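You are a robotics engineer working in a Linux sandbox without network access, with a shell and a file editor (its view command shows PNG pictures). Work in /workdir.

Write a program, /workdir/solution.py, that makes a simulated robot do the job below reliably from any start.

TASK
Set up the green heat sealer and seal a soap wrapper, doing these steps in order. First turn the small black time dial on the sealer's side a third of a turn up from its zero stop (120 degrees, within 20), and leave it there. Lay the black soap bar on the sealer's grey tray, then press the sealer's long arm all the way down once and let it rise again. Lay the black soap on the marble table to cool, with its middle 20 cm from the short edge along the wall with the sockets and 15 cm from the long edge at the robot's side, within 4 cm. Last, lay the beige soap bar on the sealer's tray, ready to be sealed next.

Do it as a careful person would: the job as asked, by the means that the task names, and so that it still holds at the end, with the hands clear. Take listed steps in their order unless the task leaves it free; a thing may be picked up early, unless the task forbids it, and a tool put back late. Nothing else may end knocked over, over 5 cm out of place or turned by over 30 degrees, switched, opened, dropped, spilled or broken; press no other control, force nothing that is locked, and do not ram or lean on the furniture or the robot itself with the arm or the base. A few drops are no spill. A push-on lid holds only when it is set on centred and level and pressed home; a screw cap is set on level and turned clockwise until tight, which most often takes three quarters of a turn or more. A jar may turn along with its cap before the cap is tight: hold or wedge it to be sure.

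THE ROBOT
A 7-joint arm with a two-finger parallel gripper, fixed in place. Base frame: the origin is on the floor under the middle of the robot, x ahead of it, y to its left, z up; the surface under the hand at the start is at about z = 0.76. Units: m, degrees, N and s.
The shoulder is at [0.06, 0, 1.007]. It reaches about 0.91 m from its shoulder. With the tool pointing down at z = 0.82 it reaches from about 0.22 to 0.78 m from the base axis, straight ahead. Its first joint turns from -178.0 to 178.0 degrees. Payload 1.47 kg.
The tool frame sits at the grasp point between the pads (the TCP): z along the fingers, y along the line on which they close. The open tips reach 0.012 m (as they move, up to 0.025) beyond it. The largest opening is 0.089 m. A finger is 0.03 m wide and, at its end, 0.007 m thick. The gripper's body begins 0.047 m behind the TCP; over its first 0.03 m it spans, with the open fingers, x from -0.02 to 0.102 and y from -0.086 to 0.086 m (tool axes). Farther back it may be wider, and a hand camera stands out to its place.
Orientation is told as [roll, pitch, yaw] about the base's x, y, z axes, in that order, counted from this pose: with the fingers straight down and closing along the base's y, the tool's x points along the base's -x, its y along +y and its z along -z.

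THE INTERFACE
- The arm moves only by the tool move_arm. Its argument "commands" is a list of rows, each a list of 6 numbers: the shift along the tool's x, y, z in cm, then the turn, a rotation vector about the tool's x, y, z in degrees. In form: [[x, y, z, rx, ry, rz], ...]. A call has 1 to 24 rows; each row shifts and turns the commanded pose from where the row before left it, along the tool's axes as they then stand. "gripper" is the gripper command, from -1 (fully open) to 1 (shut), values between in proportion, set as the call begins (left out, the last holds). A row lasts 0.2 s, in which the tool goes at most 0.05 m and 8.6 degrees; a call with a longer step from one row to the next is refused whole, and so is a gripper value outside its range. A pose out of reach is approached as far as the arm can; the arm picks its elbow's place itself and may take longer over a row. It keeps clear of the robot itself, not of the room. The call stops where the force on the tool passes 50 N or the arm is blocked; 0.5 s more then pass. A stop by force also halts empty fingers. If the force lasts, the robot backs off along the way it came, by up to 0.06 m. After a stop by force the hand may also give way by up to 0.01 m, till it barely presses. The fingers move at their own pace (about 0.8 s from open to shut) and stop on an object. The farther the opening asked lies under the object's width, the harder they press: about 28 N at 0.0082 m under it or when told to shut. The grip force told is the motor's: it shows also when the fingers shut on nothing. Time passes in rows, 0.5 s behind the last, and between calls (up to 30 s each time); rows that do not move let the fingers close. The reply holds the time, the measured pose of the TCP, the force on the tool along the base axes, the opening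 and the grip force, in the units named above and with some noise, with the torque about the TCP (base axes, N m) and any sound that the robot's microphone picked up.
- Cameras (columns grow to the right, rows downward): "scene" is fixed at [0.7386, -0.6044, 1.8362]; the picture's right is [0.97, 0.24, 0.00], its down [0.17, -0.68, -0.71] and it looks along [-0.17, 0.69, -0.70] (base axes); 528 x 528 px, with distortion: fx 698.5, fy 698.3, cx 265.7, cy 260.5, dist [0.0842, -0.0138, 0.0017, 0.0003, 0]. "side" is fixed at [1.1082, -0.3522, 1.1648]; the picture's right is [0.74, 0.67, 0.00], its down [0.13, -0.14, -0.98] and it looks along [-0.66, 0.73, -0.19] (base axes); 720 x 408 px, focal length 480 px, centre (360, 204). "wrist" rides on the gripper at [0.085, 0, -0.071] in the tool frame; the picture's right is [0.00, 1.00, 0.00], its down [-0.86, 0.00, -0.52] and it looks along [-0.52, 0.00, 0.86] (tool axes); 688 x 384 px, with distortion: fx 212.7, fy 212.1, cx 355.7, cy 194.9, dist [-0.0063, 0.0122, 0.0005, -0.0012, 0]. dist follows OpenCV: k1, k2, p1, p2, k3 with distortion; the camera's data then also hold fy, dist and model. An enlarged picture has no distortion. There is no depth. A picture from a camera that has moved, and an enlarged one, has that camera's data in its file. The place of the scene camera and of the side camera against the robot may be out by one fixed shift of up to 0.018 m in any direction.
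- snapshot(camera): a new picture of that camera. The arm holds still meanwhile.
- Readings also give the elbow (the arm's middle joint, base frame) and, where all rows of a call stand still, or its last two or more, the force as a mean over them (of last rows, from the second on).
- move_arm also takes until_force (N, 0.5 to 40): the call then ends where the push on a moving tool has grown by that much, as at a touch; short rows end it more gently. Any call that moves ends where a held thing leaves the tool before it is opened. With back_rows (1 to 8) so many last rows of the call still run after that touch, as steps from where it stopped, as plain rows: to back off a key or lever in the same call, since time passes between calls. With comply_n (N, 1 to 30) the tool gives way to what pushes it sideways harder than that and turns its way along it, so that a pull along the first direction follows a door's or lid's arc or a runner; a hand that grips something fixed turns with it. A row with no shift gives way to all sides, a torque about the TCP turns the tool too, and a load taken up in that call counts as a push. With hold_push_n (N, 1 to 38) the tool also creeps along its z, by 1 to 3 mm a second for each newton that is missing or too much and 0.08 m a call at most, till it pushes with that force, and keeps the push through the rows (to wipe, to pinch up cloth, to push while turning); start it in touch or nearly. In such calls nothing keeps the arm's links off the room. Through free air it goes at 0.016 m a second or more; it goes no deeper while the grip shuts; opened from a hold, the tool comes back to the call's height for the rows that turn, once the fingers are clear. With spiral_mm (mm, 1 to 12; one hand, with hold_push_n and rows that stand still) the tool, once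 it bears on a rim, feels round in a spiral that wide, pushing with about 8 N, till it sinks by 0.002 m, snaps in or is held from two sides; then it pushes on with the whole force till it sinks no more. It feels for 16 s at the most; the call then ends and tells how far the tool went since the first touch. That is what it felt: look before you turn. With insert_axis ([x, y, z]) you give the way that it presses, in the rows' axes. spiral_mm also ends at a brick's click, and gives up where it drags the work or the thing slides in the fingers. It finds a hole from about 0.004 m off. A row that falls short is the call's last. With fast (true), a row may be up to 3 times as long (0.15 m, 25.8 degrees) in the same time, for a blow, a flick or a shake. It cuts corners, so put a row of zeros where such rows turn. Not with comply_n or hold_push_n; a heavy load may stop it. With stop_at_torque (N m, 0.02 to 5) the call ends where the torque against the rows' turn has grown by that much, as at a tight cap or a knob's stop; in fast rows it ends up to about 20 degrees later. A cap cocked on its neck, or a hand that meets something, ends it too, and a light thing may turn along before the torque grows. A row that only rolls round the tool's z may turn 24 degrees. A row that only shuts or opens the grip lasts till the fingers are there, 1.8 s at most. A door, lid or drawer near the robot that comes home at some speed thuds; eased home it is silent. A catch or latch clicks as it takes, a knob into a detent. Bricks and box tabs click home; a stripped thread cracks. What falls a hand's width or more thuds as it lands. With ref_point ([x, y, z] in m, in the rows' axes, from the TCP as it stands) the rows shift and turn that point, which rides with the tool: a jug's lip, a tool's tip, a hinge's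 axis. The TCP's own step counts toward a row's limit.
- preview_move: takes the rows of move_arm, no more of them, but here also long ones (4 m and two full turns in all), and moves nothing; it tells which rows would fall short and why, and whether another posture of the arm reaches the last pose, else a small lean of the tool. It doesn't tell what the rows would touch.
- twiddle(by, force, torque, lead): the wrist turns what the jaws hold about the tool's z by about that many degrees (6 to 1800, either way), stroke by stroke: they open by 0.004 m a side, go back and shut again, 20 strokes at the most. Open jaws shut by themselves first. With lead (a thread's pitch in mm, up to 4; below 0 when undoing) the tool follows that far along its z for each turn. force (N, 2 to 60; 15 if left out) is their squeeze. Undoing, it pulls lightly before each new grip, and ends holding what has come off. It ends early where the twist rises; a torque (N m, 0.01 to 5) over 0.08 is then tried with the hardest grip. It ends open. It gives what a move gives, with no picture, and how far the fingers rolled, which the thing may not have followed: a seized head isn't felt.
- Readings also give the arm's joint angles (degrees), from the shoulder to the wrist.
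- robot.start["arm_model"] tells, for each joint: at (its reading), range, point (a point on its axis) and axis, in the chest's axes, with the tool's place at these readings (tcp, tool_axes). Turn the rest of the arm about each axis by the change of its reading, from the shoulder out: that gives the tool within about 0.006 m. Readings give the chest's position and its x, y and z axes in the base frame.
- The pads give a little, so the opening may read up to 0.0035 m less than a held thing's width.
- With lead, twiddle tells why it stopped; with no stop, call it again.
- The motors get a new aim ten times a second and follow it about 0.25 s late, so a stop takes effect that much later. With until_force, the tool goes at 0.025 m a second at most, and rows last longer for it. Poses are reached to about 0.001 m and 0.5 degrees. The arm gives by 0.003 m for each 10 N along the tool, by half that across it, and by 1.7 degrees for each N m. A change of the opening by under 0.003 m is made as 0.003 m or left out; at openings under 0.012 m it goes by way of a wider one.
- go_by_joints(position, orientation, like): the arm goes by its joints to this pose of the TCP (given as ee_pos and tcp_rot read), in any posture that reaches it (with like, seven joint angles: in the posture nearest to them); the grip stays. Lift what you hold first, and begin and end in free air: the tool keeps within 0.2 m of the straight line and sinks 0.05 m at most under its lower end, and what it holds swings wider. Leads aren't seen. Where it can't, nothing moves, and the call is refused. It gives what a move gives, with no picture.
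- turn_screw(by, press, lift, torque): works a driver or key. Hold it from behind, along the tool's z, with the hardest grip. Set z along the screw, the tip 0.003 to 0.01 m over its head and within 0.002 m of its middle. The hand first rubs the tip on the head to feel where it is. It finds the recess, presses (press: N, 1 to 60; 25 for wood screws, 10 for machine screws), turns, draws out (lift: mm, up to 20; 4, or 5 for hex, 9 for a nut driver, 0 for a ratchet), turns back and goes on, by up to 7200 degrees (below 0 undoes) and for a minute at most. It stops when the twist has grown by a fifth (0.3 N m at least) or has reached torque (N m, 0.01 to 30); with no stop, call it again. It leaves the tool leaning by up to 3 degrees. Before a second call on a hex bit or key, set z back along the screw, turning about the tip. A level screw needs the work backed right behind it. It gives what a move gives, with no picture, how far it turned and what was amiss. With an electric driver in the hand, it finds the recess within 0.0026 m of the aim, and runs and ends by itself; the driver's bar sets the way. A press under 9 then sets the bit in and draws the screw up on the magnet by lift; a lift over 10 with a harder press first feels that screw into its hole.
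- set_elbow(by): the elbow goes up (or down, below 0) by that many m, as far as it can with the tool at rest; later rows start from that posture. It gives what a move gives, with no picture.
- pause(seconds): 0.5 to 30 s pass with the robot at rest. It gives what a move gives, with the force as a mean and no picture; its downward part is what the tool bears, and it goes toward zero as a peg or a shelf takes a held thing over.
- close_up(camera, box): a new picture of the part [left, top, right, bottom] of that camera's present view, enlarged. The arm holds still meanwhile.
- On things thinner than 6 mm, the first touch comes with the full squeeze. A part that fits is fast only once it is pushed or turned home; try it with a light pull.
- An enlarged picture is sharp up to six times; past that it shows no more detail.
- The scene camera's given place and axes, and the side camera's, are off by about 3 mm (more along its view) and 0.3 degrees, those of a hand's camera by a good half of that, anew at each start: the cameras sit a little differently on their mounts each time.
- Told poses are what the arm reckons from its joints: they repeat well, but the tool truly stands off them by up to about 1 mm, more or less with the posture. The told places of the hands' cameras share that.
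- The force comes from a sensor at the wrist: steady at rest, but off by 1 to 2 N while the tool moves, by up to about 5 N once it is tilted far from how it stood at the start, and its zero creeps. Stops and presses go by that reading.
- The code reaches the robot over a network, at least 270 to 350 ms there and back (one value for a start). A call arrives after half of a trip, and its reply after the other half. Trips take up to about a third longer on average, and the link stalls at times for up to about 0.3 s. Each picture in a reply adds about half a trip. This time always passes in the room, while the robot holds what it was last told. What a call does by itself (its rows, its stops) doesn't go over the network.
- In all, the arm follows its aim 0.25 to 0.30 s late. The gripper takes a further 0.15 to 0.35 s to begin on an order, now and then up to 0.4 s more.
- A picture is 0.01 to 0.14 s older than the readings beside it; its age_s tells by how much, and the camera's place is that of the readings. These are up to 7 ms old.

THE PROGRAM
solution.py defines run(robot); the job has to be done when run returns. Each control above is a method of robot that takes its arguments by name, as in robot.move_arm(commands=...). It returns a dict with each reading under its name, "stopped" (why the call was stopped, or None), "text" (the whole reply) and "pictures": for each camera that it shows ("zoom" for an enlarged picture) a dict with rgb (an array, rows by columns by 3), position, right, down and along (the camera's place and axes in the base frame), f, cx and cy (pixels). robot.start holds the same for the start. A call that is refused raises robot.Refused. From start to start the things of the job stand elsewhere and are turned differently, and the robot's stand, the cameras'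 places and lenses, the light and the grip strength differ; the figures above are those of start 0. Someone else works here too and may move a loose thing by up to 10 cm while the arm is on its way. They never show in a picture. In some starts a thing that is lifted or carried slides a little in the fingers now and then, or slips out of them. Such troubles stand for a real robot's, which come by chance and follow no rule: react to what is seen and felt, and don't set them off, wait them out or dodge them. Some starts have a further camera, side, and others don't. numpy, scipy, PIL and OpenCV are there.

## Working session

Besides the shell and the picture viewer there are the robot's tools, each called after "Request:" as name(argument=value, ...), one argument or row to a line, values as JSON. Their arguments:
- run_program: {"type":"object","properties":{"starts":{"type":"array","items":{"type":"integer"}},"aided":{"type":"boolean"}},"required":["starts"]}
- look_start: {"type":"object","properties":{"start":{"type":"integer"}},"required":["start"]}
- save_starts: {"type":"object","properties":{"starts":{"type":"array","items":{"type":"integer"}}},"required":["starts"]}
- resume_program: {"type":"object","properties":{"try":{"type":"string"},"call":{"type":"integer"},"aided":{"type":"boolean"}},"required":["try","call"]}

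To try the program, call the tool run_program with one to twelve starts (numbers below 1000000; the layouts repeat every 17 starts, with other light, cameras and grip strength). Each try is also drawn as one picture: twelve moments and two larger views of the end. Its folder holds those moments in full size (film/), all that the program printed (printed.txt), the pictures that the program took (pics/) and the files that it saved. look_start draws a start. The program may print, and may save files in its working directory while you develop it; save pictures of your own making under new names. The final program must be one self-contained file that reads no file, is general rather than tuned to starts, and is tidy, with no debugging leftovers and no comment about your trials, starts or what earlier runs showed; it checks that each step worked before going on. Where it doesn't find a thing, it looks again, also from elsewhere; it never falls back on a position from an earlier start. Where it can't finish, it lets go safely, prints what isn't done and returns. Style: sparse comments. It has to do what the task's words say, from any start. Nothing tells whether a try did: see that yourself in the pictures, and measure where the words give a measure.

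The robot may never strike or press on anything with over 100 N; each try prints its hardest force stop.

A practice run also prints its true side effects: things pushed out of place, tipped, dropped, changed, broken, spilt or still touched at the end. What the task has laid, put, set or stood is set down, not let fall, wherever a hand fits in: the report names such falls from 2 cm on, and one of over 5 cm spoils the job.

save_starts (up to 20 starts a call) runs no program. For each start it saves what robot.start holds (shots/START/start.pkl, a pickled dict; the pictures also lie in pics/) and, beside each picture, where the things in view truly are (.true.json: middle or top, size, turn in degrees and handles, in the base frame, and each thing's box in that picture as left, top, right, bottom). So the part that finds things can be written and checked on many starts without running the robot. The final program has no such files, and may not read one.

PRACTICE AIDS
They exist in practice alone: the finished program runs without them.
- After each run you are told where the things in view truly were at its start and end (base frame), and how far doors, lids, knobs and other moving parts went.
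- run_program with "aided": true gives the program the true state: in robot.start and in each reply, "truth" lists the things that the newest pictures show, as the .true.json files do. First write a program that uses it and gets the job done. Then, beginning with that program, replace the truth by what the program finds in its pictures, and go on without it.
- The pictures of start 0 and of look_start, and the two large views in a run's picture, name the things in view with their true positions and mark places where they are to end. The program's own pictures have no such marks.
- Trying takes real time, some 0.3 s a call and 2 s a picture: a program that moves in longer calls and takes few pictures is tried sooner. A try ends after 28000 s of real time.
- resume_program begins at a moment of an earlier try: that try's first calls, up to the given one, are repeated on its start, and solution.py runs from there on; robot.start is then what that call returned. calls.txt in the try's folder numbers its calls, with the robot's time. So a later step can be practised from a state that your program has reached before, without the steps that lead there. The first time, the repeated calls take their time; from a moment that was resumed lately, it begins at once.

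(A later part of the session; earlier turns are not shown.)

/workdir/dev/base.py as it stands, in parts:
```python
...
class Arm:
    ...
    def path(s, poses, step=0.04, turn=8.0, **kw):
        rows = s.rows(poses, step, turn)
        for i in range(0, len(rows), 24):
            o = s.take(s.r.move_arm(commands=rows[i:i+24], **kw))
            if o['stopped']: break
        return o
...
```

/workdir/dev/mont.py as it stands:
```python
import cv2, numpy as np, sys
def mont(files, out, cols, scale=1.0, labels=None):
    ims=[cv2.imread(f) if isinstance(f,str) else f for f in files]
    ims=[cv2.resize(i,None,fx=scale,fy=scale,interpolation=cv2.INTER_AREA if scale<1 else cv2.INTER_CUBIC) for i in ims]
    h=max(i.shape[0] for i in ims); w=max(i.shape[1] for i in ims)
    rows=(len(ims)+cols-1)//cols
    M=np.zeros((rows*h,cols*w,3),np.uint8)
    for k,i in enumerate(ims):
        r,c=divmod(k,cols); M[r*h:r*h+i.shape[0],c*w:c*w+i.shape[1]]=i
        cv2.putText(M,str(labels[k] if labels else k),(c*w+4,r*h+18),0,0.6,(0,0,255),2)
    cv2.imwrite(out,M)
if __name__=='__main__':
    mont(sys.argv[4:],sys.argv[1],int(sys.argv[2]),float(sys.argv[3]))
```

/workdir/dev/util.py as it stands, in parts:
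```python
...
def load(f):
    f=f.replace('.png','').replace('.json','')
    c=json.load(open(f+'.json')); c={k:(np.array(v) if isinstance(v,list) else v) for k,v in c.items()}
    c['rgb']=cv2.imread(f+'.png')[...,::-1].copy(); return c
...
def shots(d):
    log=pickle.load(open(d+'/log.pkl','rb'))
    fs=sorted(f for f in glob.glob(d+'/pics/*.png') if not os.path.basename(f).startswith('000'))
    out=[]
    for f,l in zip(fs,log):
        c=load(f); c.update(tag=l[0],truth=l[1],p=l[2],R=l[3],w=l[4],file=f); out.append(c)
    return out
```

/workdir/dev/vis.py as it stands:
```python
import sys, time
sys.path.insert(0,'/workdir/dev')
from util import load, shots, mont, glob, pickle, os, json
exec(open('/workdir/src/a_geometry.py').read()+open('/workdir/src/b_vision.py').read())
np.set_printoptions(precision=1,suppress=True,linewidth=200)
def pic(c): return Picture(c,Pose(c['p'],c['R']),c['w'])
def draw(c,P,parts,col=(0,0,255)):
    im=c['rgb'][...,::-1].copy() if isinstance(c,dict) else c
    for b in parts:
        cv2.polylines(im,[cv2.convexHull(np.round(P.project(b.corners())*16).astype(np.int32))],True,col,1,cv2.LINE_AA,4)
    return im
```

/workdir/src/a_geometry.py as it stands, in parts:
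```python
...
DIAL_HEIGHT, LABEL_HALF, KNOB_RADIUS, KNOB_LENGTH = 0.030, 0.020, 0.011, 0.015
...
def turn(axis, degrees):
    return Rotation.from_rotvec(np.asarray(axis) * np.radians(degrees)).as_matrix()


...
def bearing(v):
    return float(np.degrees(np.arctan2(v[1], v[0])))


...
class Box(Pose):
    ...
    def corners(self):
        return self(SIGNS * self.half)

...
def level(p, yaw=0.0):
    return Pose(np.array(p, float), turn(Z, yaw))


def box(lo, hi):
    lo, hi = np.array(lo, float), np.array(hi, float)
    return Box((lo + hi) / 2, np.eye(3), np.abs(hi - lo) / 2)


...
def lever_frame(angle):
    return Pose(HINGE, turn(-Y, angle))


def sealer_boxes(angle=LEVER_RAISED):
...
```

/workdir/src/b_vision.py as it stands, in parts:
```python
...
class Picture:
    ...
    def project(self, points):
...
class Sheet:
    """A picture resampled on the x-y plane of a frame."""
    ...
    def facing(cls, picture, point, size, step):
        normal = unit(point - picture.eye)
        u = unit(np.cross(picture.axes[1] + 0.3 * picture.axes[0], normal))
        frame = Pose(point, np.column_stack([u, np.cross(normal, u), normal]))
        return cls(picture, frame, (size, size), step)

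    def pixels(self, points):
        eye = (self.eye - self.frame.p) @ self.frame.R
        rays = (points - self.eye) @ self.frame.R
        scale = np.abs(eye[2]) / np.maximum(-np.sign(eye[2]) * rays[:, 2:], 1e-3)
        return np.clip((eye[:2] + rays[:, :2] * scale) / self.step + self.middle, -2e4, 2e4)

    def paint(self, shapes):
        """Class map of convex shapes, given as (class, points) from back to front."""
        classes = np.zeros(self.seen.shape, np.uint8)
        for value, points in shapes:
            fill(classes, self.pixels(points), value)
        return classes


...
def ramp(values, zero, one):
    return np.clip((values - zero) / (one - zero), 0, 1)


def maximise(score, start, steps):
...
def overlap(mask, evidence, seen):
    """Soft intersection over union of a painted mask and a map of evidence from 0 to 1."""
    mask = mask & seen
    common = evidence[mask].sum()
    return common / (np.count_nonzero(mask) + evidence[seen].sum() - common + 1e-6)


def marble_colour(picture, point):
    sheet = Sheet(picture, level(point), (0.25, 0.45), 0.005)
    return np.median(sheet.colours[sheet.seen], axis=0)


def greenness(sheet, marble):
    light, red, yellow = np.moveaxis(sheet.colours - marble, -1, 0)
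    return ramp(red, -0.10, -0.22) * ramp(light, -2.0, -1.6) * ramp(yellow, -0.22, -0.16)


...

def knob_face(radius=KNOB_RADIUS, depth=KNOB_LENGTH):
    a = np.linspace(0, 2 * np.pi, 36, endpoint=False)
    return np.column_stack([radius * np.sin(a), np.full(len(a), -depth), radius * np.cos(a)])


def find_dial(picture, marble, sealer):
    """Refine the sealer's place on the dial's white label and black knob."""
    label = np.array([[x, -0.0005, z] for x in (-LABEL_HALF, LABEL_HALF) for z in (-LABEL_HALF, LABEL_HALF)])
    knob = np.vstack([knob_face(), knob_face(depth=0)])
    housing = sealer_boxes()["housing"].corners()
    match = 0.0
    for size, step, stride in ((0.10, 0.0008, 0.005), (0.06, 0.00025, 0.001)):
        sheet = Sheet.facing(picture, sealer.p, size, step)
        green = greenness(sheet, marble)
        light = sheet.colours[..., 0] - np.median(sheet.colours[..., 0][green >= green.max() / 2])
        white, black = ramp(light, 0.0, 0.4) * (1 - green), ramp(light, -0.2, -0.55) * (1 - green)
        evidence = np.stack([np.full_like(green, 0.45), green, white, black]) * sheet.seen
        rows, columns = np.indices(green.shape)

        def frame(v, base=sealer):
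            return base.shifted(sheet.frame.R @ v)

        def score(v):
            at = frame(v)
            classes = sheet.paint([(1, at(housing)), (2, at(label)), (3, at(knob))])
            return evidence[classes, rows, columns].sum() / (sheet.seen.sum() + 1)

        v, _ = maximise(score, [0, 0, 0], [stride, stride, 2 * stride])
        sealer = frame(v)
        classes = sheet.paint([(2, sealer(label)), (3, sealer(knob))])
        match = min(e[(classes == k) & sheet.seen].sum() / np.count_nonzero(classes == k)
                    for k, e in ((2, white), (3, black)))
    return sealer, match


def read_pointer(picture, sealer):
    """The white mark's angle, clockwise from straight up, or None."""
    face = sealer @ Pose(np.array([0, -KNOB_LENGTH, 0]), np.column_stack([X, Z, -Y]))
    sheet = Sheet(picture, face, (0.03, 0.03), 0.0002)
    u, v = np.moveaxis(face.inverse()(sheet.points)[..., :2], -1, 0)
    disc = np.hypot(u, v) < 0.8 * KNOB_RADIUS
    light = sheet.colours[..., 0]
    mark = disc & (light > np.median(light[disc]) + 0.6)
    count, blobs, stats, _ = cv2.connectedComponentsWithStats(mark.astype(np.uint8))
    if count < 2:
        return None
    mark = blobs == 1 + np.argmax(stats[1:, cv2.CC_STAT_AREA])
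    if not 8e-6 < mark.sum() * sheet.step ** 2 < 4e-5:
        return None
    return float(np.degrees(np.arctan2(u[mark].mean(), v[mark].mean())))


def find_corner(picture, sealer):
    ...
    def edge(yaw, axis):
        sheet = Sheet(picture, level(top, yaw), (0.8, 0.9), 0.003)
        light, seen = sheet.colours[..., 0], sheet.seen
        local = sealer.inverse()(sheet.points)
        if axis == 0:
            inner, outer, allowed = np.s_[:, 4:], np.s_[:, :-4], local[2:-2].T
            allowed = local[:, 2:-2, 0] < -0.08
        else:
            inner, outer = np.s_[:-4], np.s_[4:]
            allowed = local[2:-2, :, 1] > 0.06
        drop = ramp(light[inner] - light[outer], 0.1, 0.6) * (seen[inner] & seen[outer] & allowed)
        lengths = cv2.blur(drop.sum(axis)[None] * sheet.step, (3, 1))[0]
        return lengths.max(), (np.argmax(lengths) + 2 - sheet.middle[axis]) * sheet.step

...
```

```bash
cd /workdir && cat dev/e2.py dev/e3.py
```

```text
def tip(w): return np.sqrt(0.055**2-(w/2-0.009)**2)-0.0299
def gcmd(w): return float(np.clip(1-2*w/0.089,-1,1))
def run(robot):
    a = Arm(robot)
    T = {t['name']:t for t in robot.start['truth']}
    soaps = [t for t in robot.start['truth'] if t['name']=='soap bar']
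    D = np.array(T['sealer time dial']['pivot'])
    def rep(tag,o):
        if 't' not in o: return print(tag, list(o), [ (t['name'],t['now']) for t in o.get('truth',[]) if 'now' in t][:2])
        print(tag, o['t'], o['ee_pos'], o['tcp_rot'], 'F',o['ft_force'], 'M',o['moment'], 'w',o['grip_width'], o['grip_force'], 'q',o['joint angles'], o['stopped'], [k for k in o if k not in KEYS], [ (t['name'],t['now']) for t in o.get('truth',[]) if 'now' in t][:2])
    KEYS=set(robot.start)|{'mean force',"joints allow a turn about the tool's z of"}
    def zoom(pt, half):
        c = robot.snapshot(camera='wrist')['pictures']['wrist']
        u, v = project(c, pt); h, w = c['rgb'].shape[:2]
        o = robot.close_up(camera='wrist', box=[int(max(0,u-half)), int(max(0,v-half)), int(min(w,u+half)), int(min(h,v+half))])
        rep('zoom',o)
    def grip(w):
        o=a.take(robot.move_arm(commands=[[0]*6], gripper=gcmd(w))); rep('grip %.3f'%w,o); return o
    rep('j',a.joints([0.5,0.08,1.15], hand(0,30)))
    robot.snapshot(camera='wrist')
    beta=25
    def dp(th, back=0.0):
        R = rot([0,1,0],th)@hand(-90,-beta)
        p = D + rot([0,1,0],th)@np.array([0,-0.0035,-0.002]) - R@np.array([-0.015,0,0.025+back])
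        return p,R
    p,R=dp(0,0.12)
    rep('pre',a.move(p,R,gripper=gcmd(0.036)))
    zoom(D,45)
    rep('pre',a.move(*dp(0,0.04)))
    zoom(D,60)
    rep('pre',a.move(*dp(-30,0.04)))
    rep('in',a.move(*dp(-30,0.0),step=0.004,until_force=6))
    rep('in2',a.move(*dp(-30,0.0)))
    print('want',dp(-30)[0],to_rpy(dp(-30)[1]))
    for k in range(3):
        grip(0.018)
        o=a.path([dp(t) for t in np.linspace(-30,10,11)[1:]]); rep('turn',o); print(o['text'])
        print('want',dp(10)[0],to_rpy(dp(10)[1]))
        robot.close_up(camera='side', box=[330,250,470,370])
        grip(0.034)
        zoom(D,70)
        if k<2: rep('back',a.path([dp(t) for t in np.linspace(10,-30,7)[1:]]))
    rep('out',a.move(*dp(10,0.06)))
    rep('out',a.move(*dp(0,0.10)))
    zoom(D,45)
    # soap
    s=soaps[0]; c=np.array(s['centre']); h=(s['yaw']+90)%180-90
    def sp(c,h,up,tilt=20):
        R=hand(h,tilt); return c+[0,0,-0.012+0.004+up+0.015*np.sin(np.radians(tilt))]-R@[0,0,0.022]+0.004*np.array([np.cos(np.radians(h)),np.sin(np.radians(h)),0]),R
    rep('up',a.move(a.p+[0,-0.05,0.08],gripper=-1))
    rep('above',a.move(*sp(c,h,0.10)))
    robot.snapshot(camera='wrist')
    rep('down',a.move(*sp(c,h,0.03)))
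    rep('down',a.move(*sp(c,h,0.0),step=0.005,until_force=6))
    robot.snapshot(camera='wrist')
    grip(0.0)
    rep('lift',a.move(*sp(c,h,0.085)))
    robot.snapshot(camera='wrist')
    t=D+[0.135,-0.06,0.028+0.012]
    rep('carry',a.move(*sp(t+[0,-0.02,0],35,0.027),step=0.025))
    rep('carry',a.move(*sp(t,35,0.01),step=0.01))
    robot.snapshot(camera='wrist')
    o=a.move(*sp(t,35,-0.006),step=0.001,until_force=3); rep('set',o); print(o['text'])
    robot.snapshot(camera='side')
    grip(0.072)
    rep('lift',a.move(*sp(t+[0,-0.0,0],35,0.04)))
    rep('lift',a.move(*sp(t+[-0.03,-0.04,0],35,0.2)))
    robot.snapshot(camera='wrist')
    piv=D+[-0.035,0.04,0.055]
    def ap(ang,up=0.0,r=0.25):
        R=hand(15,40); return piv+rot([0,-1,0],ang)@np.array([r,0,0.031+up])-R@[-0.015,0,0.025],R
    rep('pre',a.move(*ap(22,0.04),gripper=1))
    robot.snapshot(camera='wrist')
    o=a.move(*ap(22,-0.01),step=0.002,until_force=2); rep('touch',o); print('want',ap(22)[0])
    for ang in [18,14,10,6,3,2,1,0.5,0,-0.5]:
        o=a.move(*ap(ang),step=0.005); rep('press %.1f'%ang,o); print('want',ap(ang)[0])
        rep('still',a.take(robot.move_arm(commands=[[0]*6]*2)))
        if ang<=3: rep('pic',robot.close_up(camera='side', box=[380,200,620,400]))
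        if np.linalg.norm(o['ft_force'])>35: break
    robot.snapshot(camera='wrist')
    rep('rise',a.path([ap(t) for t in np.arange(2,23,2)]+[ap(22,0.04)]))
    rep('pic',robot.snapshot(camera='scene'))
def gcmd(w): return float(np.clip(1-2*w/0.089,-1,1))
def run(robot):
    a = Arm(robot); log=[]
    def snap(tag):
        o=robot.snapshot(camera='wrist'); log.append((tag,o['truth'],a.p,a.R,a.o['grip_width'])); return o
    def zoom(tag,c,pt,half):
        u, v = project(c, pt); h, w = c['rgb'].shape[:2]
        o = robot.close_up(camera='wrist', box=[int(max(0,u-half)), int(max(0,v-half)), int(min(w,u+half)), int(min(h,v+half))])
        log.append((tag,o['truth'],a.p,a.R,a.o['grip_width']))
    o=a.joints([0.47,0.03,1.2], hand(0,15)); print(o['joint angles'],o['stopped'])
    o=snap('survey')
    T = {t['name']:t for t in robot.start['truth']+o['truth']}
    soaps = [t for t in o['truth'] if t['name']=='soap bar']
    D = np.array(T['sealer time dial']['pivot'])
    def dp(th, back=0.0):
        R = rot([0,1,0],th)@hand(-90,-25)
        return D + rot([0,1,0],th)@np.array([0,-0.0035,-0.002]) - R@np.array([-0.015,0,0.025+back]),R
    a.move(D+[0.0,-0.14,0.25],hand(-90,-15),gripper=gcmd(0.034))
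    snap('sealer')
    a.move(*dp(0,0.12))
    c=snap('far')['pictures']['wrist']; zoom('farzoom',c,D,45)
    a.move(*dp(0,0.04))
    c=snap('near')['pictures']['wrist']; zoom('nearzoom',c,D,60)
    a.move(*dp(0,0.2),gripper=gcmd(0.075))
    for s in soaps:
        c=np.array(s['centre']); az=np.degrees(np.arctan2(c[1],c[0]-0.06)); h=(s['yaw']-az+90)%180-90+az
        tilt=20 if np.hypot(c[0]-0.06,c[1])>0.35 else 0
        if c[1]>D[1]+0.02: tilt=35
        R=hand(h,tilt)
        rows=a.rows([(c-R@[0,0,0.15],R)],step=0.5,turn=60)
        print(robot.preview_move(commands=rows))
        o=a.move(c-R@[0,0,0.15],R); print(c,h,tilt,o['joint angles'],o['stopped'])
        snap('hover')
        o=a.move(a.p+[0,-0.02,0.05])
    rows=a.rows([(np.array([0.2,0,0.8]),hand(0,30)),(np.array([0.9,0,0.8]),hand(0,0))],step=0.5,turn=60)
    print(robot.preview_move(commands=rows))
    pickle.dump(log,open('log.pkl','wb'))
```

```bash
cd /workdir/dev && python t1.py 2>&1 | tail -15; cat ../shots/0/pics/000_scene.true.json | head -c 5000
```

```text
1 S [ 5.4  0.6 -0. ] 0.7 0.82 | [ 1.9 -4.7 -0. ] 2.8 0.73 23 | [ 1.1 -0.5  0.9] 0.86 -119.7 | [ 1.   3.3 -0.4] 0.79 -125.4 | C [ 1.  3. -0.] 0.0 0.7s
2 S [ 0.2 -4.8 -0. ] 0.2 0.81 | [ 0.7 -1.5 -0. ] 1.7 0.72 22 | [ 0.6  5.4 -4.1] 0.86 -120.9 | [ 0.4  8.7 -4.2] 0.83 -128.1 | C [-4.6 -5.2 -0. ] 0.5 0.7s
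3 S [ 2.6 -3.4 -0. ] 0.1 0.82 | [-0.4 -2.2 -0. ] 0.8 0.7 23 | [ 0.1  3.  -3.1] 0.85 -123.1 | [ 0.1  7.3 -3.8] 0.82 -128.9 | C [-1.6 -5.2 -0. ] 0.5 0.7s
4 S [ 0.7  2.8 -0. ] -1.6 0.81 | [ 2.5 -3.1 -0. ] 1.7 0.71 23 | [ 1.7  3.3 -2.1] 0.87 -121.9 | [ 1.3  5.6 -2.4] 0.8 -126.9 | C [ 1. -0. -0.] 0.0 0.7s
5 S [ 5.4 -1.9 -0. ] 1.3 0.78 | [  0.7 -10.1  -0. ] 2.3 0.71 23 | [ 0.6 -0.3 -2.5] 0.81 -121.7 | [ 0.6  2.6 -2.1] 0.75 -126.5 | C [-0.3 -1.1 -0. ] 0.2 0.7s
6 S [ 0.2 -2.6 -0. ] 0.4 0.81 | [ 1.1 -3.2 -0. ] 2.2 0.71 23 | [ 0.1  2.  -2.5] 0.86 -122.1 | [-0.4  4.3 -3.8] 0.81 -124.8 | C [ 1. -0. -0.] 0.0 0.6s
7 S [ 4.9 -2.1 -0. ] 3.9 0.8 | [ 1.9 -2.6 -0. ] 0.8 0.7 23 | [ 1.1  3.8 -3.6] 0.85 -123.5 | [ 0.9  5.2 -4.1] 0.83 -126.7 | C [ 1. -3. -0.] 0.0 0.7s
8 S [10.4 -2.3 -0. ] 3.2 0.8 | [-1.8 -3.9 -0. ] 1.0 0.71 23 | [-1.3  0.8 -1.5] 0.87 -128.0 | [-1.3  3.6 -1.1] 0.78 -129.7 | C [ 5.3 -1.9 -0. ] -0.2 0.8s
9 S [ 4.1 -0.4 -0. ] 0.7 0.82 | [ 2.1 -5.1 -0. ] 2.1 0.73 23 | [ 1.5 -1.1 -1.8] 0.87 -120.9 | [ 1.2  3.4 -2.9] 0.82 -128.5 | C [-2.9 -3.3 -0. ] 0.8 0.7s
10 S [ 3.   0.3 -0. ] 1.7 0.77 | [-1.3 -7.7 -0. ] 2.4 0.72 23 | [-1.5  0.1 -3. ] 0.86 -122.3 | [-1.4  0.2 -2.4] 0.76 -120.2 | C [-1.6 -5.2 -0. ] 0.5 0.7s
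11 S [ 3.2 -1.6 -0. ] 4.4 0.8 | [-1.2  1.2 -0. ] 1.3 0.73 23 | [-0.7  6.  -2.6] 0.87 -123.6 | [-0.4  9.1 -3.4] 0.84 -128.4 | C [-0.3 -4.1 -0. ] 0.2 0.8s
12 S [ 2.2 -6.4 -0. ] 0.1 0.78 | [ 0.4 -4.5 -0. ] 1.9 0.73 23 | [-0.1  3.2 -2.4] 0.86 -120.8 | [-0.   6.5 -2.9] 0.83 -126.4 | C [-11.4 -11.6  -0. ] 1.2 0.7s
{"time_s": 0.0, "things": [{"name": "sealer time dial", "centre": [0.62, 0.292, 0.79], "handles": [[0.62, 0.29, 0.79]], "moves": "turns", "axis": [0.0, 1.0, 0.0], "pivot": [0.62, 0.3, 0.79], "now": 0.0, "shut_open": [0.0, 240.0], "box": [313, 315, 325, 328]}, {"name": "soap bar", "centre": [0.475, 0.087, 0.772], "size": [0.08, 0.055, 0.024], "yaw": 175.0, "tilt": 0, "foot_top_z": [0.76, 0.784], "box": [192, 378, 244, 419]}, {"name": "sealer tray", "top": [0.755, 0.271, 0.818], "size": [0.124, 0.18], "yaw": 0.0}, {"name": "sealer arm", "centre": [0.743, 0.34, 0.912], "handles": [[0.815, 0.34, 0.971]], "moves": "turns", "axis": [0.0, -1.0, 0.0], "pivot": [0.585, 0.34, 0.845], "now": 22.0, "shut_open": [22.0, 0.0], "box": [297, 246, 464, 298]}, {"name": "marble table", "top": [0.8, -0.515, 0.76], "size": [1.89, 1.12], "yaw": -90.0}, {"name": "soap bar", "centre": [0.466, 0.238, 0.772], "size": [0.08, 0.055, 0.024], "yaw": 113.0, "tilt": 0, "foot_top_z": [0.76, 0.784], "box": [220, 315, 253, 355]}, {"name": "heat sealer plug", "centre": [0.515, 0.458, 0.93], "size": [0.036, 0.04, 0.043], "yaw": 0.0, "tilt": 90, "foot_top_z": [0.91, 0.95], "box": [275, 198, 294, 225]}]}
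```

View /workdir/start0/pics/000_scene.png

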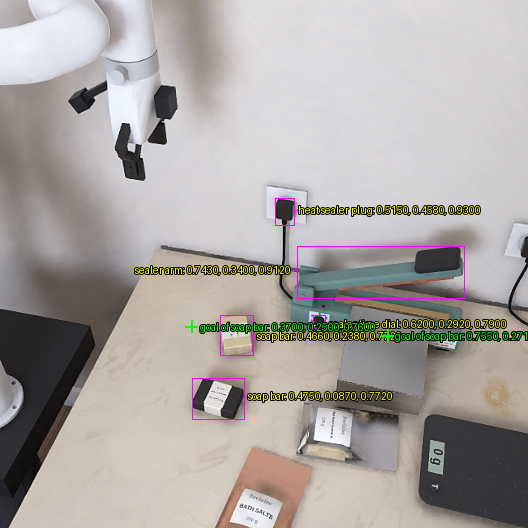

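```bash
cd /workdir/dev && cat > t2.py <<'EOF'
from vis import *
ims=[]
for i in (1,2,5,11):
    S=shots(f'/workdir/runs/005_start{i}'); T={c['tag']:c for c in S}
    D=np.array([t['pivot'] for t in S[0]['truth'] if t['name']=='sealer time dial'][0])
    for k in('farzoom','nearzoom'):
        c=T[k];P=pic(c); s=level(D)
        im=c['rgb'][...,::-1].copy()
        label = np.array([[x, -0.0005, z] for x,z in ((-1,-1),(-1,1),(1,1),(1,-1))])*[0.02,1,0.02]
        for pts in (label,knob_face(),knob_face(depth=0)):
            cv2.polylines(im,[np.round(P.project(s(pts))*16).astype(np.int32)],True,(0,0,255),1,cv2.LINE_AA,4)
        print(im.shape, (P.eye-D)*1000)
        ims.append(im)
mont(ims,'/workdir/dev/m1.png',4,0.7)
EOF
python t2.py
```

```text
(382, 688, 3) [  -0.2 -185.2  151. ]
(382, 688, 3) [   0.1 -150.6   77.8]
(382, 688, 3) [  -0.5 -185.2  150.3]
(382, 688, 3) [   0.9 -150.4   79.3]
(382, 688, 3) [   0.8 -185.4  150.6]
(382, 688, 3) [  -0.7 -152.1   77.3]
(382, 688, 3) [  -0.3 -185.8  150.3]
(382, 688, 3) [  -1.2 -151.2   77.5]
```

View /workdir/dev/m1.png

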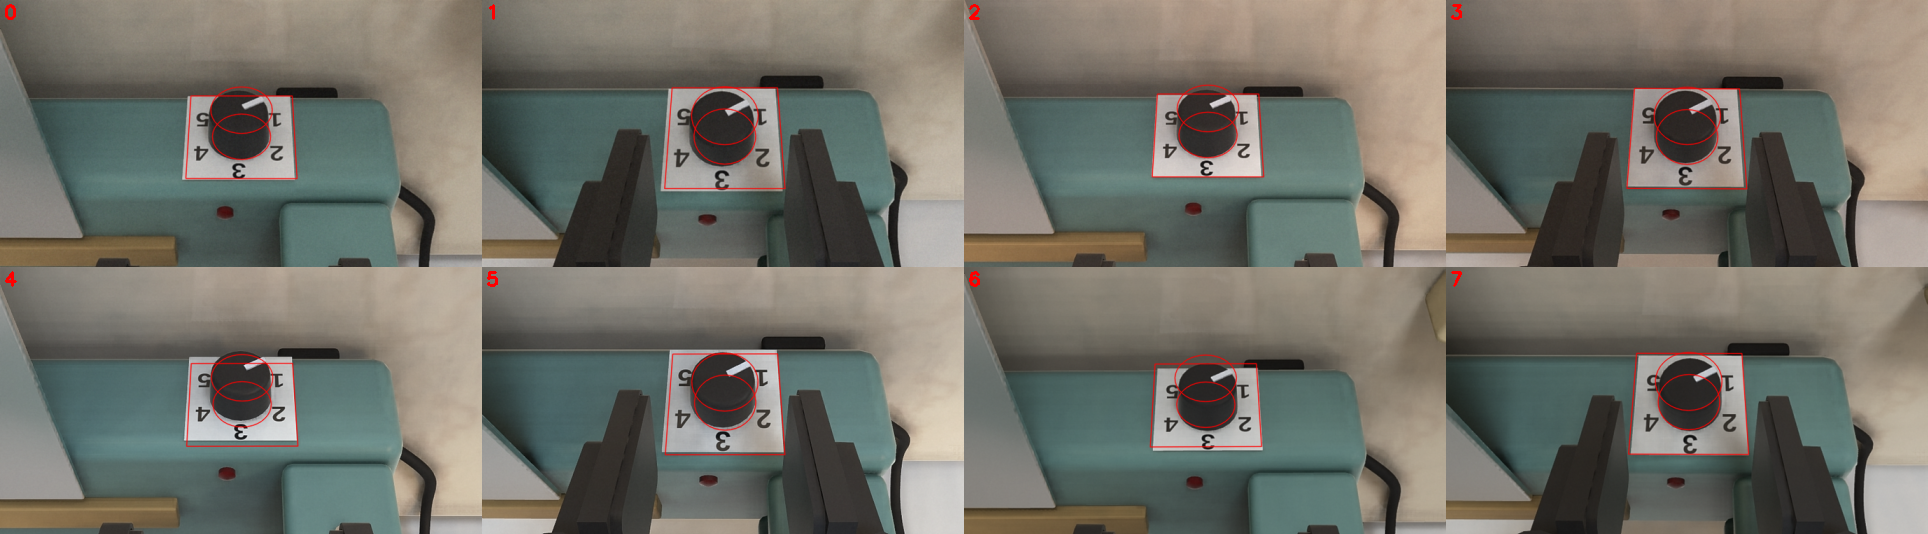

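```bash
cd /workdir/dev && cat > t3.py <<'EOF'
from vis import *
import itertools
data=[]
for i in range(1,13):
    S=shots(f'/workdir/runs/005_start{i}'); T={c['tag']:c for c in S}
    D=np.array([t['pivot'] for t in S[0]['truth'] if t['name']=='sealer time dial'][0])
    P=pic(T['survey']); m=marble_colour(P,[0.42,0.03,0.76])
    for k in('farzoom','nearzoom'):
        P3=pic(T[k]); 
        sheet = Sheet.facing(P3, D, 0.06, 0.00015)
        green = greenness(sheet, m)
        light = sheet.colours[..., 0] - np.median(sheet.colours[..., 0][green >= green.max() / 2])
        white, black = ramp(light, 0.0, 0.4) * (1 - green), ramp(light, -0.2, -0.55) * (1 - green)
        evidence = np.stack([np.full_like(green, 0.45), green, white, black]) * sheet.seen
        rows, columns = np.indices(green.shape)
        label = np.array([[x, -0.0005, z] for x in (-LABEL_HALF, LABEL_HALF) for z in (-LABEL_HALF, LABEL_HALF)])
        housing = sealer_boxes()["housing"].corners()
        def score(v):
            at=level(D+v[:3]); knob=np.vstack([knob_face(v[3],v[4]),knob_face(v[3],0)])
            classes = sheet.paint([(1, at(housing)), (2, at(label)), (3, at(knob))])
            return evidence[classes, rows, columns].sum() / (sheet.seen.sum() + 1)
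        v,s=maximise(score,[0,0,0,0.011,0.013],[0.001,0.001,0.001,0.0005,0.001])
        v,s=maximise(score,v,[0.001,0.001,0.001,0.0005,0.001])
        print(i,k,v*1000,round(s,3)); data.append(v*1000)
        if i==1 and k=='nearzoom': mont([(e*255).astype(np.uint8)[...,None].repeat(3,2) for e in evidence[1:]],'m1.png',3)
d=np.array(data); print(d[::2].mean(0),d[::2].std(0),d[1::2].mean(0),d[1::2].std(0))
EOF
python t3.py
```

```text
1 farzoom [ 1.  -0.6  1.  10.7 14. ] 0.793
1 nearzoom [ 1.2 -0.5  0.9 11.1 12.3] 0.707
2 farzoom [ 0.6  4.7 -3.4 10.8 13.7] 0.787
2 nearzoom [ 0.8  2.7 -1.7 10.8 12.6] 0.709
3 farzoom [ 0.1  1.6 -2.  10.6 13.7] 0.797
3 nearzoom [ 0.1  1.9 -1.7 10.8 12.8] 0.697
4 farzoom [ 1.6  2.5 -1.5 10.7 13.6] 0.79
4 nearzoom [ 1.6  2.  -1.  10.9 12.8] 0.701
5 farzoom [ 0.6 -1.1 -1.8 10.8 14.2] 0.801
5 nearzoom [ 1.   0.1 -1.1 11.  13.7] 0.71
6 farzoom [ 0.   1.1 -1.9 10.6 13.9] 0.799
6 nearzoom [-0.2  1.  -2.5 10.8 12.8] 0.69
7 farzoom [ 1.   3.1 -2.9 10.6 14.1] 0.795
7 nearzoom [ 1.1  2.1 -2.8 10.8 12.5] 0.703
8 farzoom [-1.1 -2.8  1.1 10.6 14. ] 0.803
8 nearzoom [-1.   0.2  0.2 10.9 13.6] 0.686
9 farzoom [ 1.4 -1.1 -1.6 10.8 13.8] 0.813
9 nearzoom [ 1.6 -0.4 -1.4 10.9 13.4] 0.707
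10 farzoom [-1.5 -1.7 -1.6 10.6 13.7] 0.816
10 nearzoom [-1.7 -2.  -1.5 10.8 12.6] 0.709
11 farzoom [-0.7  4.5 -1.5 10.7 13.7] 0.781
11 nearzoom [-0.4  3.4 -1.1 10.9 12.6] 0.704
12 farzoom [-0.1  2.  -1.4 10.7 13.8] 0.789
12 nearzoom [ 0.1  0.8 -0.5 10.9 12.5] 0.713
[ 0.3  1.  -1.5 10.7 13.9] [0.9 2.4 1.3 0.1 0.2] [ 0.3  0.9 -1.2 10.9 12.9] [1.  1.5 1.  0.1 0.4]
```

View /workdir/dev/m1.png

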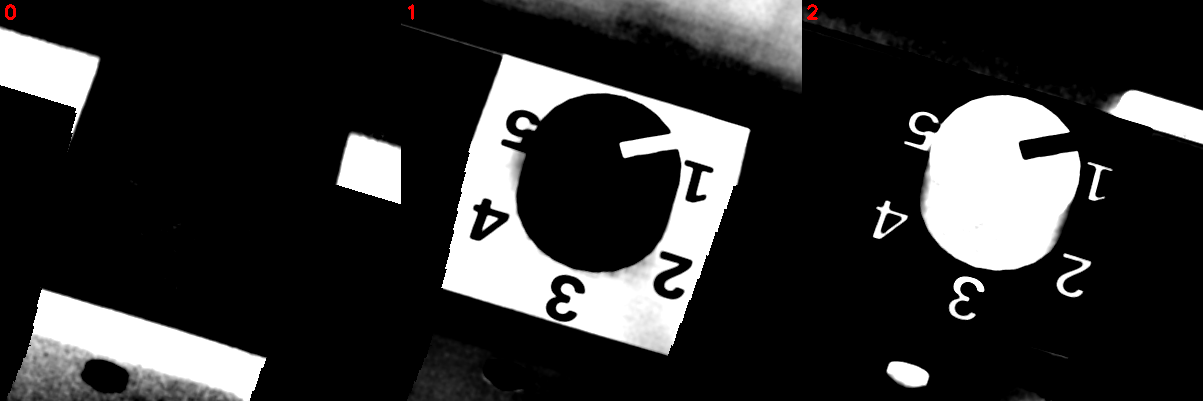

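```bash
cd /workdir/dev && cat > t3.py <<'EOF'
from vis import *
import itertools
items=[]
for i in range(1,13,2):
    S=shots(f'/workdir/runs/005_start{i}'); T={c['tag']:c for c in S}
    D=np.array([t['pivot'] for t in S[0]['truth'] if t['name']=='sealer time dial'][0])
    P=pic(T['survey']); m=marble_colour(P,[0.42,0.03,0.76])
    views=[]
    for k in('farzoom','nearzoom'):
        P3=pic(T[k]); 
        sheet = Sheet.facing(P3, D, 0.06, 0.0002)
        green = greenness(sheet, m)
        light = sheet.colours[..., 0] - np.median(sheet.colours[..., 0][green >= green.max() / 2])
        white, black = ramp(light, 0.0, 0.4) * (1 - green), ramp(light, -0.2, -0.55) * (1 - green)
        views.append((sheet,np.stack([np.full_like(green, 0.45), green, white, black]) * sheet.seen))
    rows, columns = np.indices(green.shape)
    label = np.array([[x, -0.0005, z] for x in (-LABEL_HALF, LABEL_HALF) for z in (-LABEL_HALF, LABEL_HALF)])
    housing = sealer_boxes()["housing"].corners()
    def score(v):
        tot=0
        for (sheet,evidence),d in zip(views,(v[:3],v[3:6])):
            at=level(D+d); knob=np.vstack([knob_face(v[6],v[7]),knob_face(v[6],v[8]),knob_face(v[9],0.015)])
            classes = sheet.paint([(1, at(housing)), (2, at(label)), (3, at(knob))])
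            tot+=evidence[classes, rows, columns].sum() / (sheet.seen.sum() + 1)
        return tot
    v=[0,0,0,0,0,0,0.011,0.001,0.0125,0.009]
    for _ in range(3): v,s=maximise(score,v,[0.001]*6+[0.0003,0.001,0.001,0.001])
    print(i,v*1000,round(s,3))
EOF
python t3.py
python - <<'EOF'
import sys; sys.path.insert(0,'/workdir/dev')
from util import *
fs=sorted(glob.glob('/workdir/runs/004_start0/pics/*zoom*.png')); print(fs)
c=load(fs[1]); im=c['rgb'][...,::-1]
mont([im[40:300,200:480]]+[load(f)['rgb'][...,::-1][40:300,200:480] for f in fs[3:8:2]],'/workdir/dev/m1.png',4,1.6)
EOF
```

```text
1 [ 1.1  0.3  0.2  1.2 -0.3  1.  11.   0.3 13.   8.1] 1.498
3 [ 0.   1.5 -1.9  0.   1.6 -1.5 10.9  0.4 11.4  9.6] 1.495
5 [ 0.6 -0.1 -2.5  1.   0.  -1.  11.2  0.9 12.1 10.2] 1.512
7 [ 1.1  0.3 -0.9  1.1  2.2 -2.9 11.   0.8 11.   9.4] 1.495
9 [ 1.5 -1.6 -1.4  1.6 -0.1 -1.5 11.3  1.  11.5 10. ] 1.52
11 [-0.7  3.2 -0.5 -0.3  4.  -1.3 11.1  0.7 10.8  9.6] 1.484
['/workdir/runs/004_start0/pics/006_zoom.png', '/workdir/runs/004_start0/pics/009_zoom.png', '/workdir/runs/004_start0/pics/017_zoom.png', '/workdir/runs/004_start0/pics/020_zoom.png', '/workdir/runs/004_start0/pics/026_zoom.png', '/workdir/runs/004_start0/pics/029_zoom.png', '/workdir/runs/004_start0/pics/034_zoom.png', '/workdir/runs/004_start0/pics/038_zoom.png', '/workdir/runs/004_start0/pics/043_zoom.png', '/workdir/runs/004_start0/pics/084_zoom.png', '/workdir/runs/004_start0/pics/088_zoom.png', '/workdir/runs/004_start0/pics/091_zoom.png', '/workdir/runs/004_start0/pics/094_zoom.png', '/workdir/runs/004_start0/pics/098_zoom.png', '/workdir/runs/004_start0/pics/101_zoom.png']
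```

View /workdir/dev/m1.png

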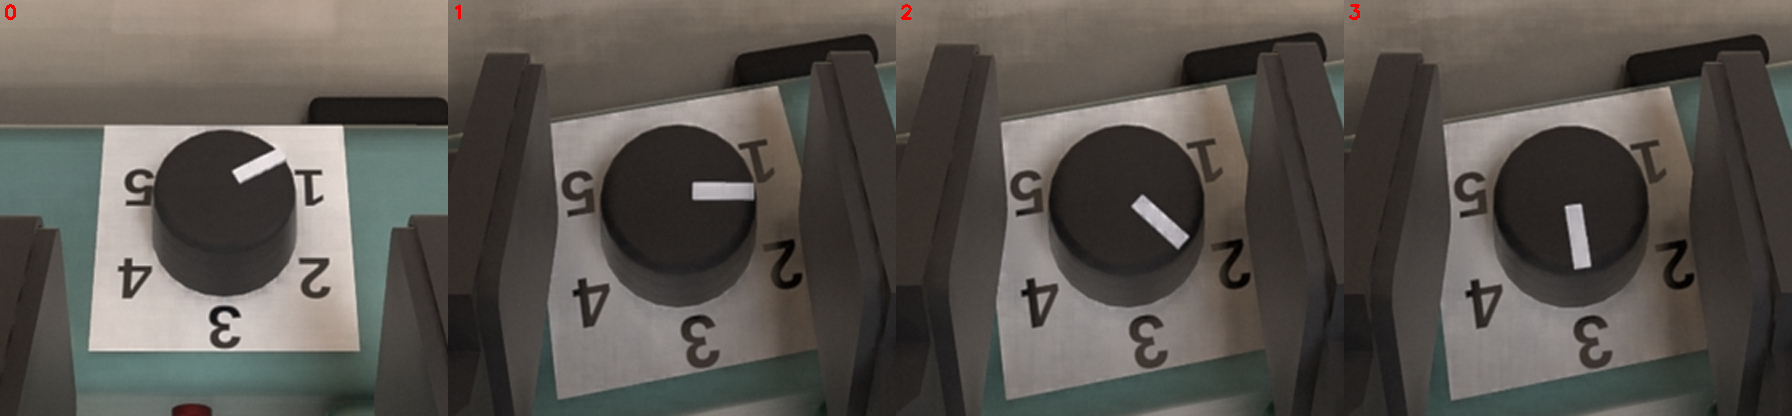

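```bash
cd /workdir && python - <<'EOF'
import re
s=open('src/b_vision.py').read()
s=s.replace('''def knob_face(radius=KNOB_RADIUS, depth=KNOB_LENGTH):
    a = np.linspace(0, 2 * np.pi, 36, endpoint=False)
    return np.column_stack([radius * np.sin(a), np.full(len(a), -depth), radius * np.cos(a)])
''','''def knob_outline():
    rings = ((KNOB_RADIUS, 0.0005), (KNOB_RADIUS, KNOB_LENGTH - 0.0035), (KNOB_RADIUS - 0.0015, KNOB_LENGTH))
    return np.array([turn(Y, a) @ [0, -depth, radius] for radius, depth in rings for a in range(0, 360, 10)])
''')
s=s.replace("knob = np.vstack([knob_face(), knob_face(depth=0)])","knob = knob_outline()")
s=s.replace('''    return float(np.degrees(np.arctan2(u[mark].mean(), v[mark].mean())))''','''    spots = np.array([v[mark], u[mark]])
    axis = np.linalg.eigh(np.cov(spots))[1][:, 1]
    return bearing(axis * np.sign(axis @ spots.mean(1)))''')
s=s.replace('''            inner, outer, allowed = np.s_[:, 4:], np.s_[:, :-4], local[2:-2].T
''','''            inner, outer = np.s_[:, 4:], np.s_[:, :-4]
''')
open('src/b_vision.py','w').write(s)
EOF
cd dev && sed -i 's/^    if i in(1,2).*$//; s/^mont.*$//' t1.py && python t1.py && cat > t4.py <<'EOF'
from vis import *
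ims=[]
for i in (1,):
    S=shots(f'/workdir/runs/005_start{i}'); T={c['tag']:c for c in S}
    D=np.array([t['pivot'] for t in S[0]['truth'] if t['name']=='sealer time dial'][0])
    P=pic(T['survey']); m=marble_colour(P,[0.42,0.03,0.76])
    for k in ('sealer','far'):
        P=pic(T[k]); s=level(D)
        sh=Sheet.facing(P,s([0.09,0.04,0.05]),0.5,0.0007)
        px=P.project(sh.points).astype(np.float32)
        im=cv2.remap(T[k]['rgb'][...,::-1],px,None,cv2.INTER_CUBIC).copy()
        ev=(greenness(sh,m)*255*sh.seen+60*~sh.seen).astype(np.uint8)[...,None].repeat(3,2)
        for b in sealer_boxes().values():
            for o in (im,ev): cv2.polylines(o,[cv2.convexHull(np.round(sh.pixels(s(b.corners()))*16).astype(np.int32))],True,(0,0,255),1,cv2.LINE_AA,4)
        ims+=[im,ev]
mont(ims,'m1.png',2,1)
EOF
python t4.py
```

```text
1 S [ 5.4  0.6 -0. ] 0.7 0.82 | [ 1.9 -4.7 -0. ] 2.8 0.73 23 | [ 1.  -0.8  1.2] 0.87 -116.6 | [ 1.1 -1.   1.3] 0.77 -119.2 | C [ 1.  3. -0.] 0.0 0.7s
2 S [ 0.2 -4.8 -0. ] 0.2 0.81 | [ 0.7 -1.5 -0. ] 1.7 0.72 22 | [ 0.6  5.1 -3.8] 0.85 -118.0 | [ 0.6  3.9 -2.3] 0.81 -119.7 | C [-4.6 -5.2 -0. ] 0.5 0.7s
3 S [ 2.6 -3.4 -0. ] 0.1 0.82 | [-0.4 -2.2 -0. ] 0.8 0.7 23 | [ 0.   2.2 -2.5] 0.88 -119.7 | [ 0.   2.  -1.7] 0.8 -119.4 | C [-1.6 -5.2 -0. ] 0.5 0.7s
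4 S [ 0.7  2.8 -0. ] -1.6 0.81 | [ 2.5 -3.1 -0. ] 1.7 0.71 23 | [ 1.6  2.6 -1.6] 0.87 -119.1 | [ 1.5  2.3 -1.2] 0.78 -119.0 | C [ 1. -0. -0.] 0.0 0.7s
5 S [ 5.4 -1.9 -0. ] 1.3 0.78 | [  0.7 -10.1  -0. ] 2.3 0.71 23 | [ 0.6 -1.5 -1.6] 0.8 -118.3 | [ 0.5 -1.1 -0.7] 0.72 -118.0 | C [-0.3 -1.1 -0. ] 0.2 0.7s
6 S [ 0.2 -2.6 -0. ] 0.4 0.81 | [ 1.1 -3.2 -0. ] 2.2 0.71 23 | [ 0.   1.4 -2.2] 0.88 -118.1 | [-0.2  1.  -2.5] 0.79 -119.4 | C [ 1. -0. -0.] 0.0 0.7s
7 S [ 4.9 -2.1 -0. ] 3.9 0.8 | [ 1.9 -2.6 -0. ] 0.8 0.7 23 | [ 1.  3. -3.] 0.88 -120.2 | [ 1.   2.8 -3.2] 0.82 -119.3 | C [ 1. -3. -0.] 0.0 0.7s
8 S [10.4 -2.3 -0. ] 3.2 0.8 | [-1.8 -3.9 -0. ] 1.0 0.71 23 | [-1.1 -2.2  0.6] 0.89 -120.4 | [-1.3 -2.4  1.1] 0.76 -119.6 | C [ 5.3 -1.9 -0. ] -0.2 0.8s
9 S [ 4.1 -0.4 -0. ] 0.7 0.82 | [ 2.1 -5.1 -0. ] 2.1 0.73 23 | [ 1.5 -1.6 -1.4] 0.87 -118.8 | [ 1.5 -1.9 -0.8] 0.79 -118.9 | C [-2.9 -3.3 -0. ] 0.8 0.7s
10 S [ 3.   0.3 -0. ] 1.7 0.77 | [-1.3 -7.7 -0. ] 2.4 0.72 23 | [-1.5 -1.3 -1.9] 0.87 -119.1 | [-1.6 -1.4 -1.7] 0.75 -119.2 | C [-1.6 -5.2 -0. ] 0.5 0.7s
11 S [ 3.2 -1.6 -0. ] 4.4 0.8 | [-1.2  1.2 -0. ] 1.3 0.73 23 | [-0.7  4.8 -1.7] 0.88 -119.2 | [-0.4  3.9 -1.3] 0.82 -119.3 | C [-0.3 -4.1 -0. ] 0.2 0.7s
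12 S [ 2.2 -6.4 -0. ] 0.1 0.78 | [ 0.4 -4.5 -0. ] 1.9 0.73 23 | [-0.1  2.3 -1.7] 0.85 -118.7 | [ 0.1  1.4 -0.8] 0.81 -119.0 | C [-11.4 -11.6  -0. ] 1.2 0.7s
```

View /workdir/dev/m1.png

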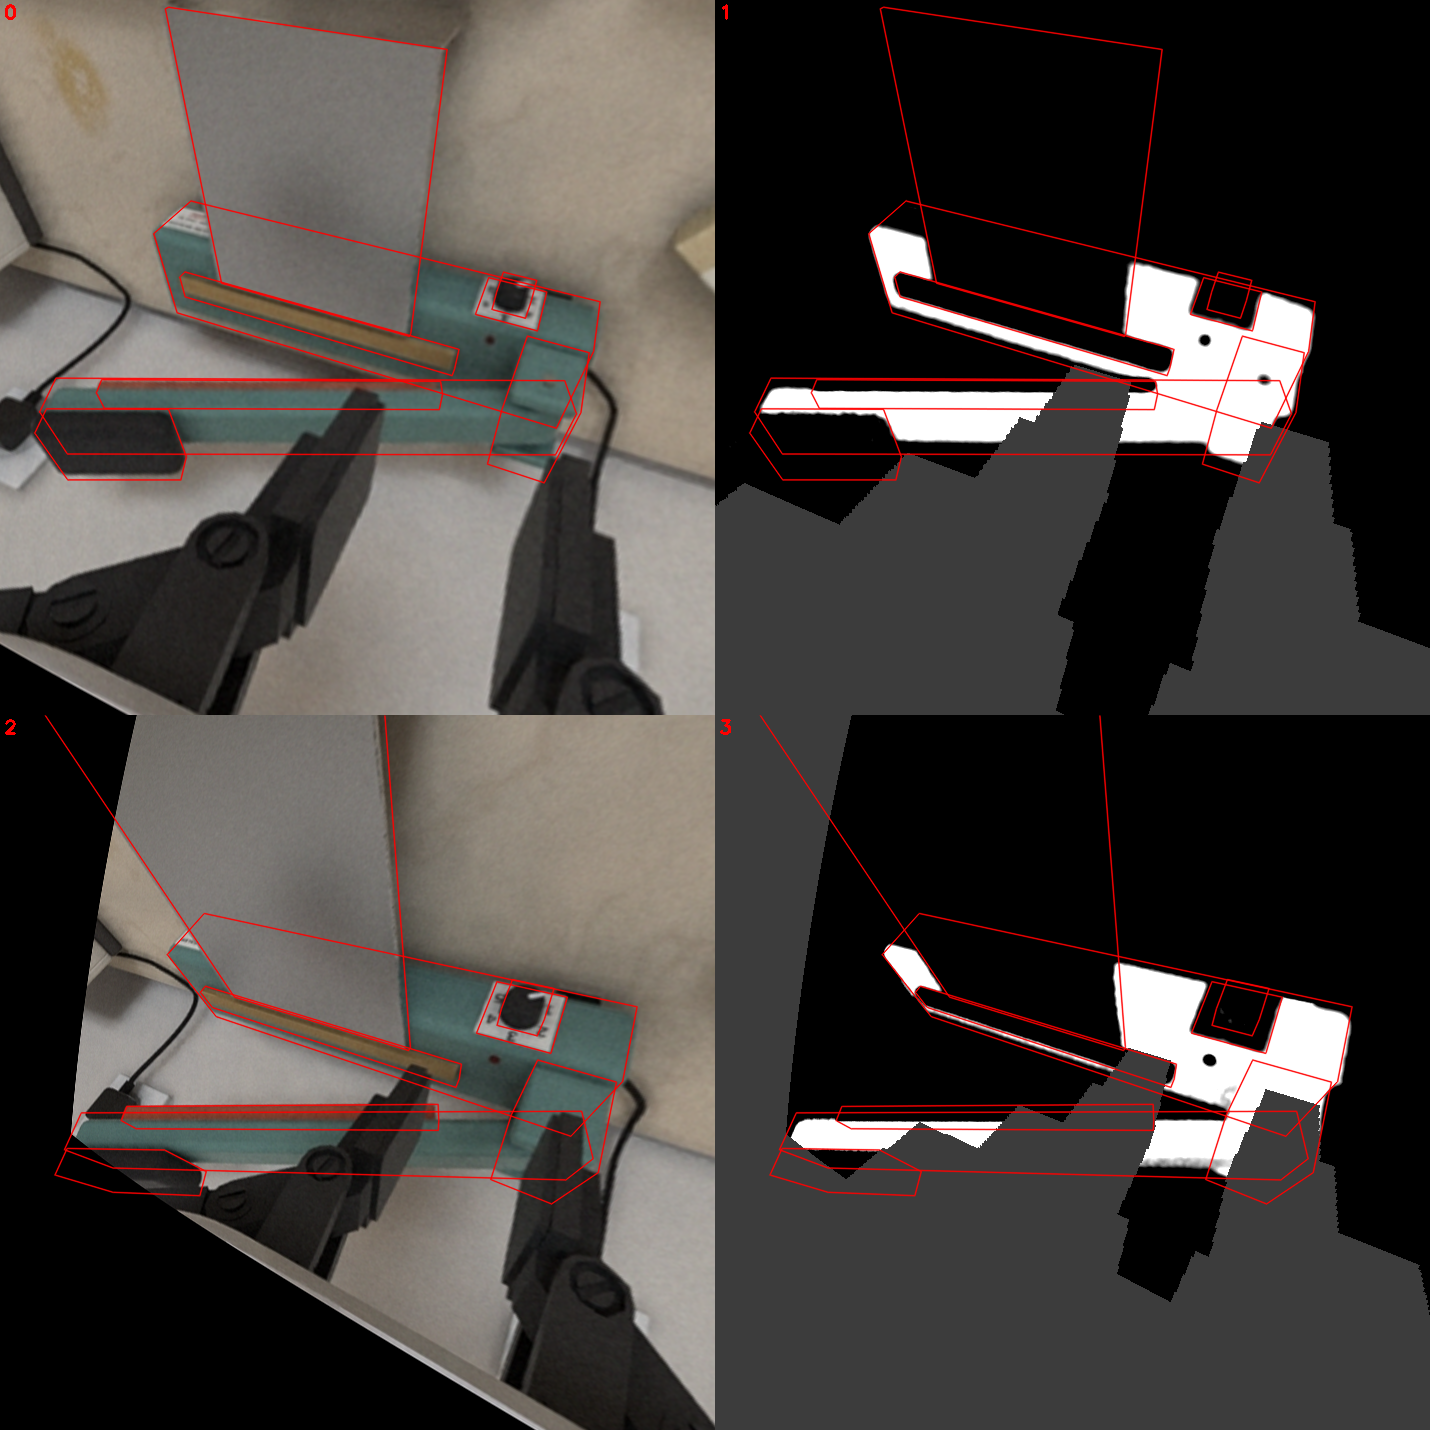

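```bash
cd /workdir/dev && cat > t5.py <<'EOF'
from vis import *
views=[]
for i in (1,2,4,5,7,8,10,11):
    S=shots(f'/workdir/runs/005_start{i}'); T={c['tag']:c for c in S}
    D=np.array([t['pivot'] for t in S[0]['truth'] if t['name']=='sealer time dial'][0])
    P=pic(T['survey']); m=marble_colour(P,[0.42,0.03,0.76])
    for k in ('survey','sealer','far'):
        P=pic(T[k]); s=level(D)
        sh=Sheet.facing(P,s([0.09,0.04,0.05]),0.5,0.002)
        views.append((sh,greenness(sh,m),s))
def boxes(v):
    b=sealer_boxes(); lever=lever_frame(22)
    out=[(1,box([-0.055+v[0],v[0],-0.025+v[0]],[0.265-v[0],0.08-v[0],0.025-v[0]])),(0,b['label']),(0,box([v[1],-0.001,-v[2]],[v[3],0,v[2]])),(0,b['knob']),(0,b['strip']),(0,b['tray']),(1,box([-0.053,v[4],0.025],[v[5],0.08-v[4],v[6]])),(0,b['pressure bar']),
      (1,lever@box([-0.015,-v[7],v[8]],[v[10],v[7],v[9]])),(0,lever@box([0.225,-v[11],v[12]],[0.295,v[11],0.031]))]
    return out
def score(v):
    B=[(k,b.corners()) for k,b in boxes(v)]
    return np.mean([overlap(sh.paint([(k,s(c)) for k,c in B])>0,ev,sh.seen) for sh,ev,s in views])
v=[0.001,0.2,0.015,0.26,0.002,-0.015,0.075,0.02,-0.012,0.014,0.3,0.025,0.014]
print(score(v))
for _ in range(3):
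    v,s=maximise(score,v,[0.002]*13); print(v*1000,s)
EOF
time python t5.py
```

```text
0.7621110454492911
[  3.4 205.4  11.3 256.9  10.4 -16.2  69.3  17.5  -8.1   5.  299.2  27.8  15.8] 0.8512673673776504
[  3.4 205.4  11.4 258.9  10.3 -16.2  69.3  17.5  -8.1   5.1 299.2  27.9  15.8] 0.8515164382259758
[  3.4 205.4  11.4 258.9  10.3 -16.2  69.3  17.5  -8.1   5.1 299.2  27.9  15.8] 0.8515217855795498
real	0m11.663s
user	0m11.692s
sys	0m0.121s
```

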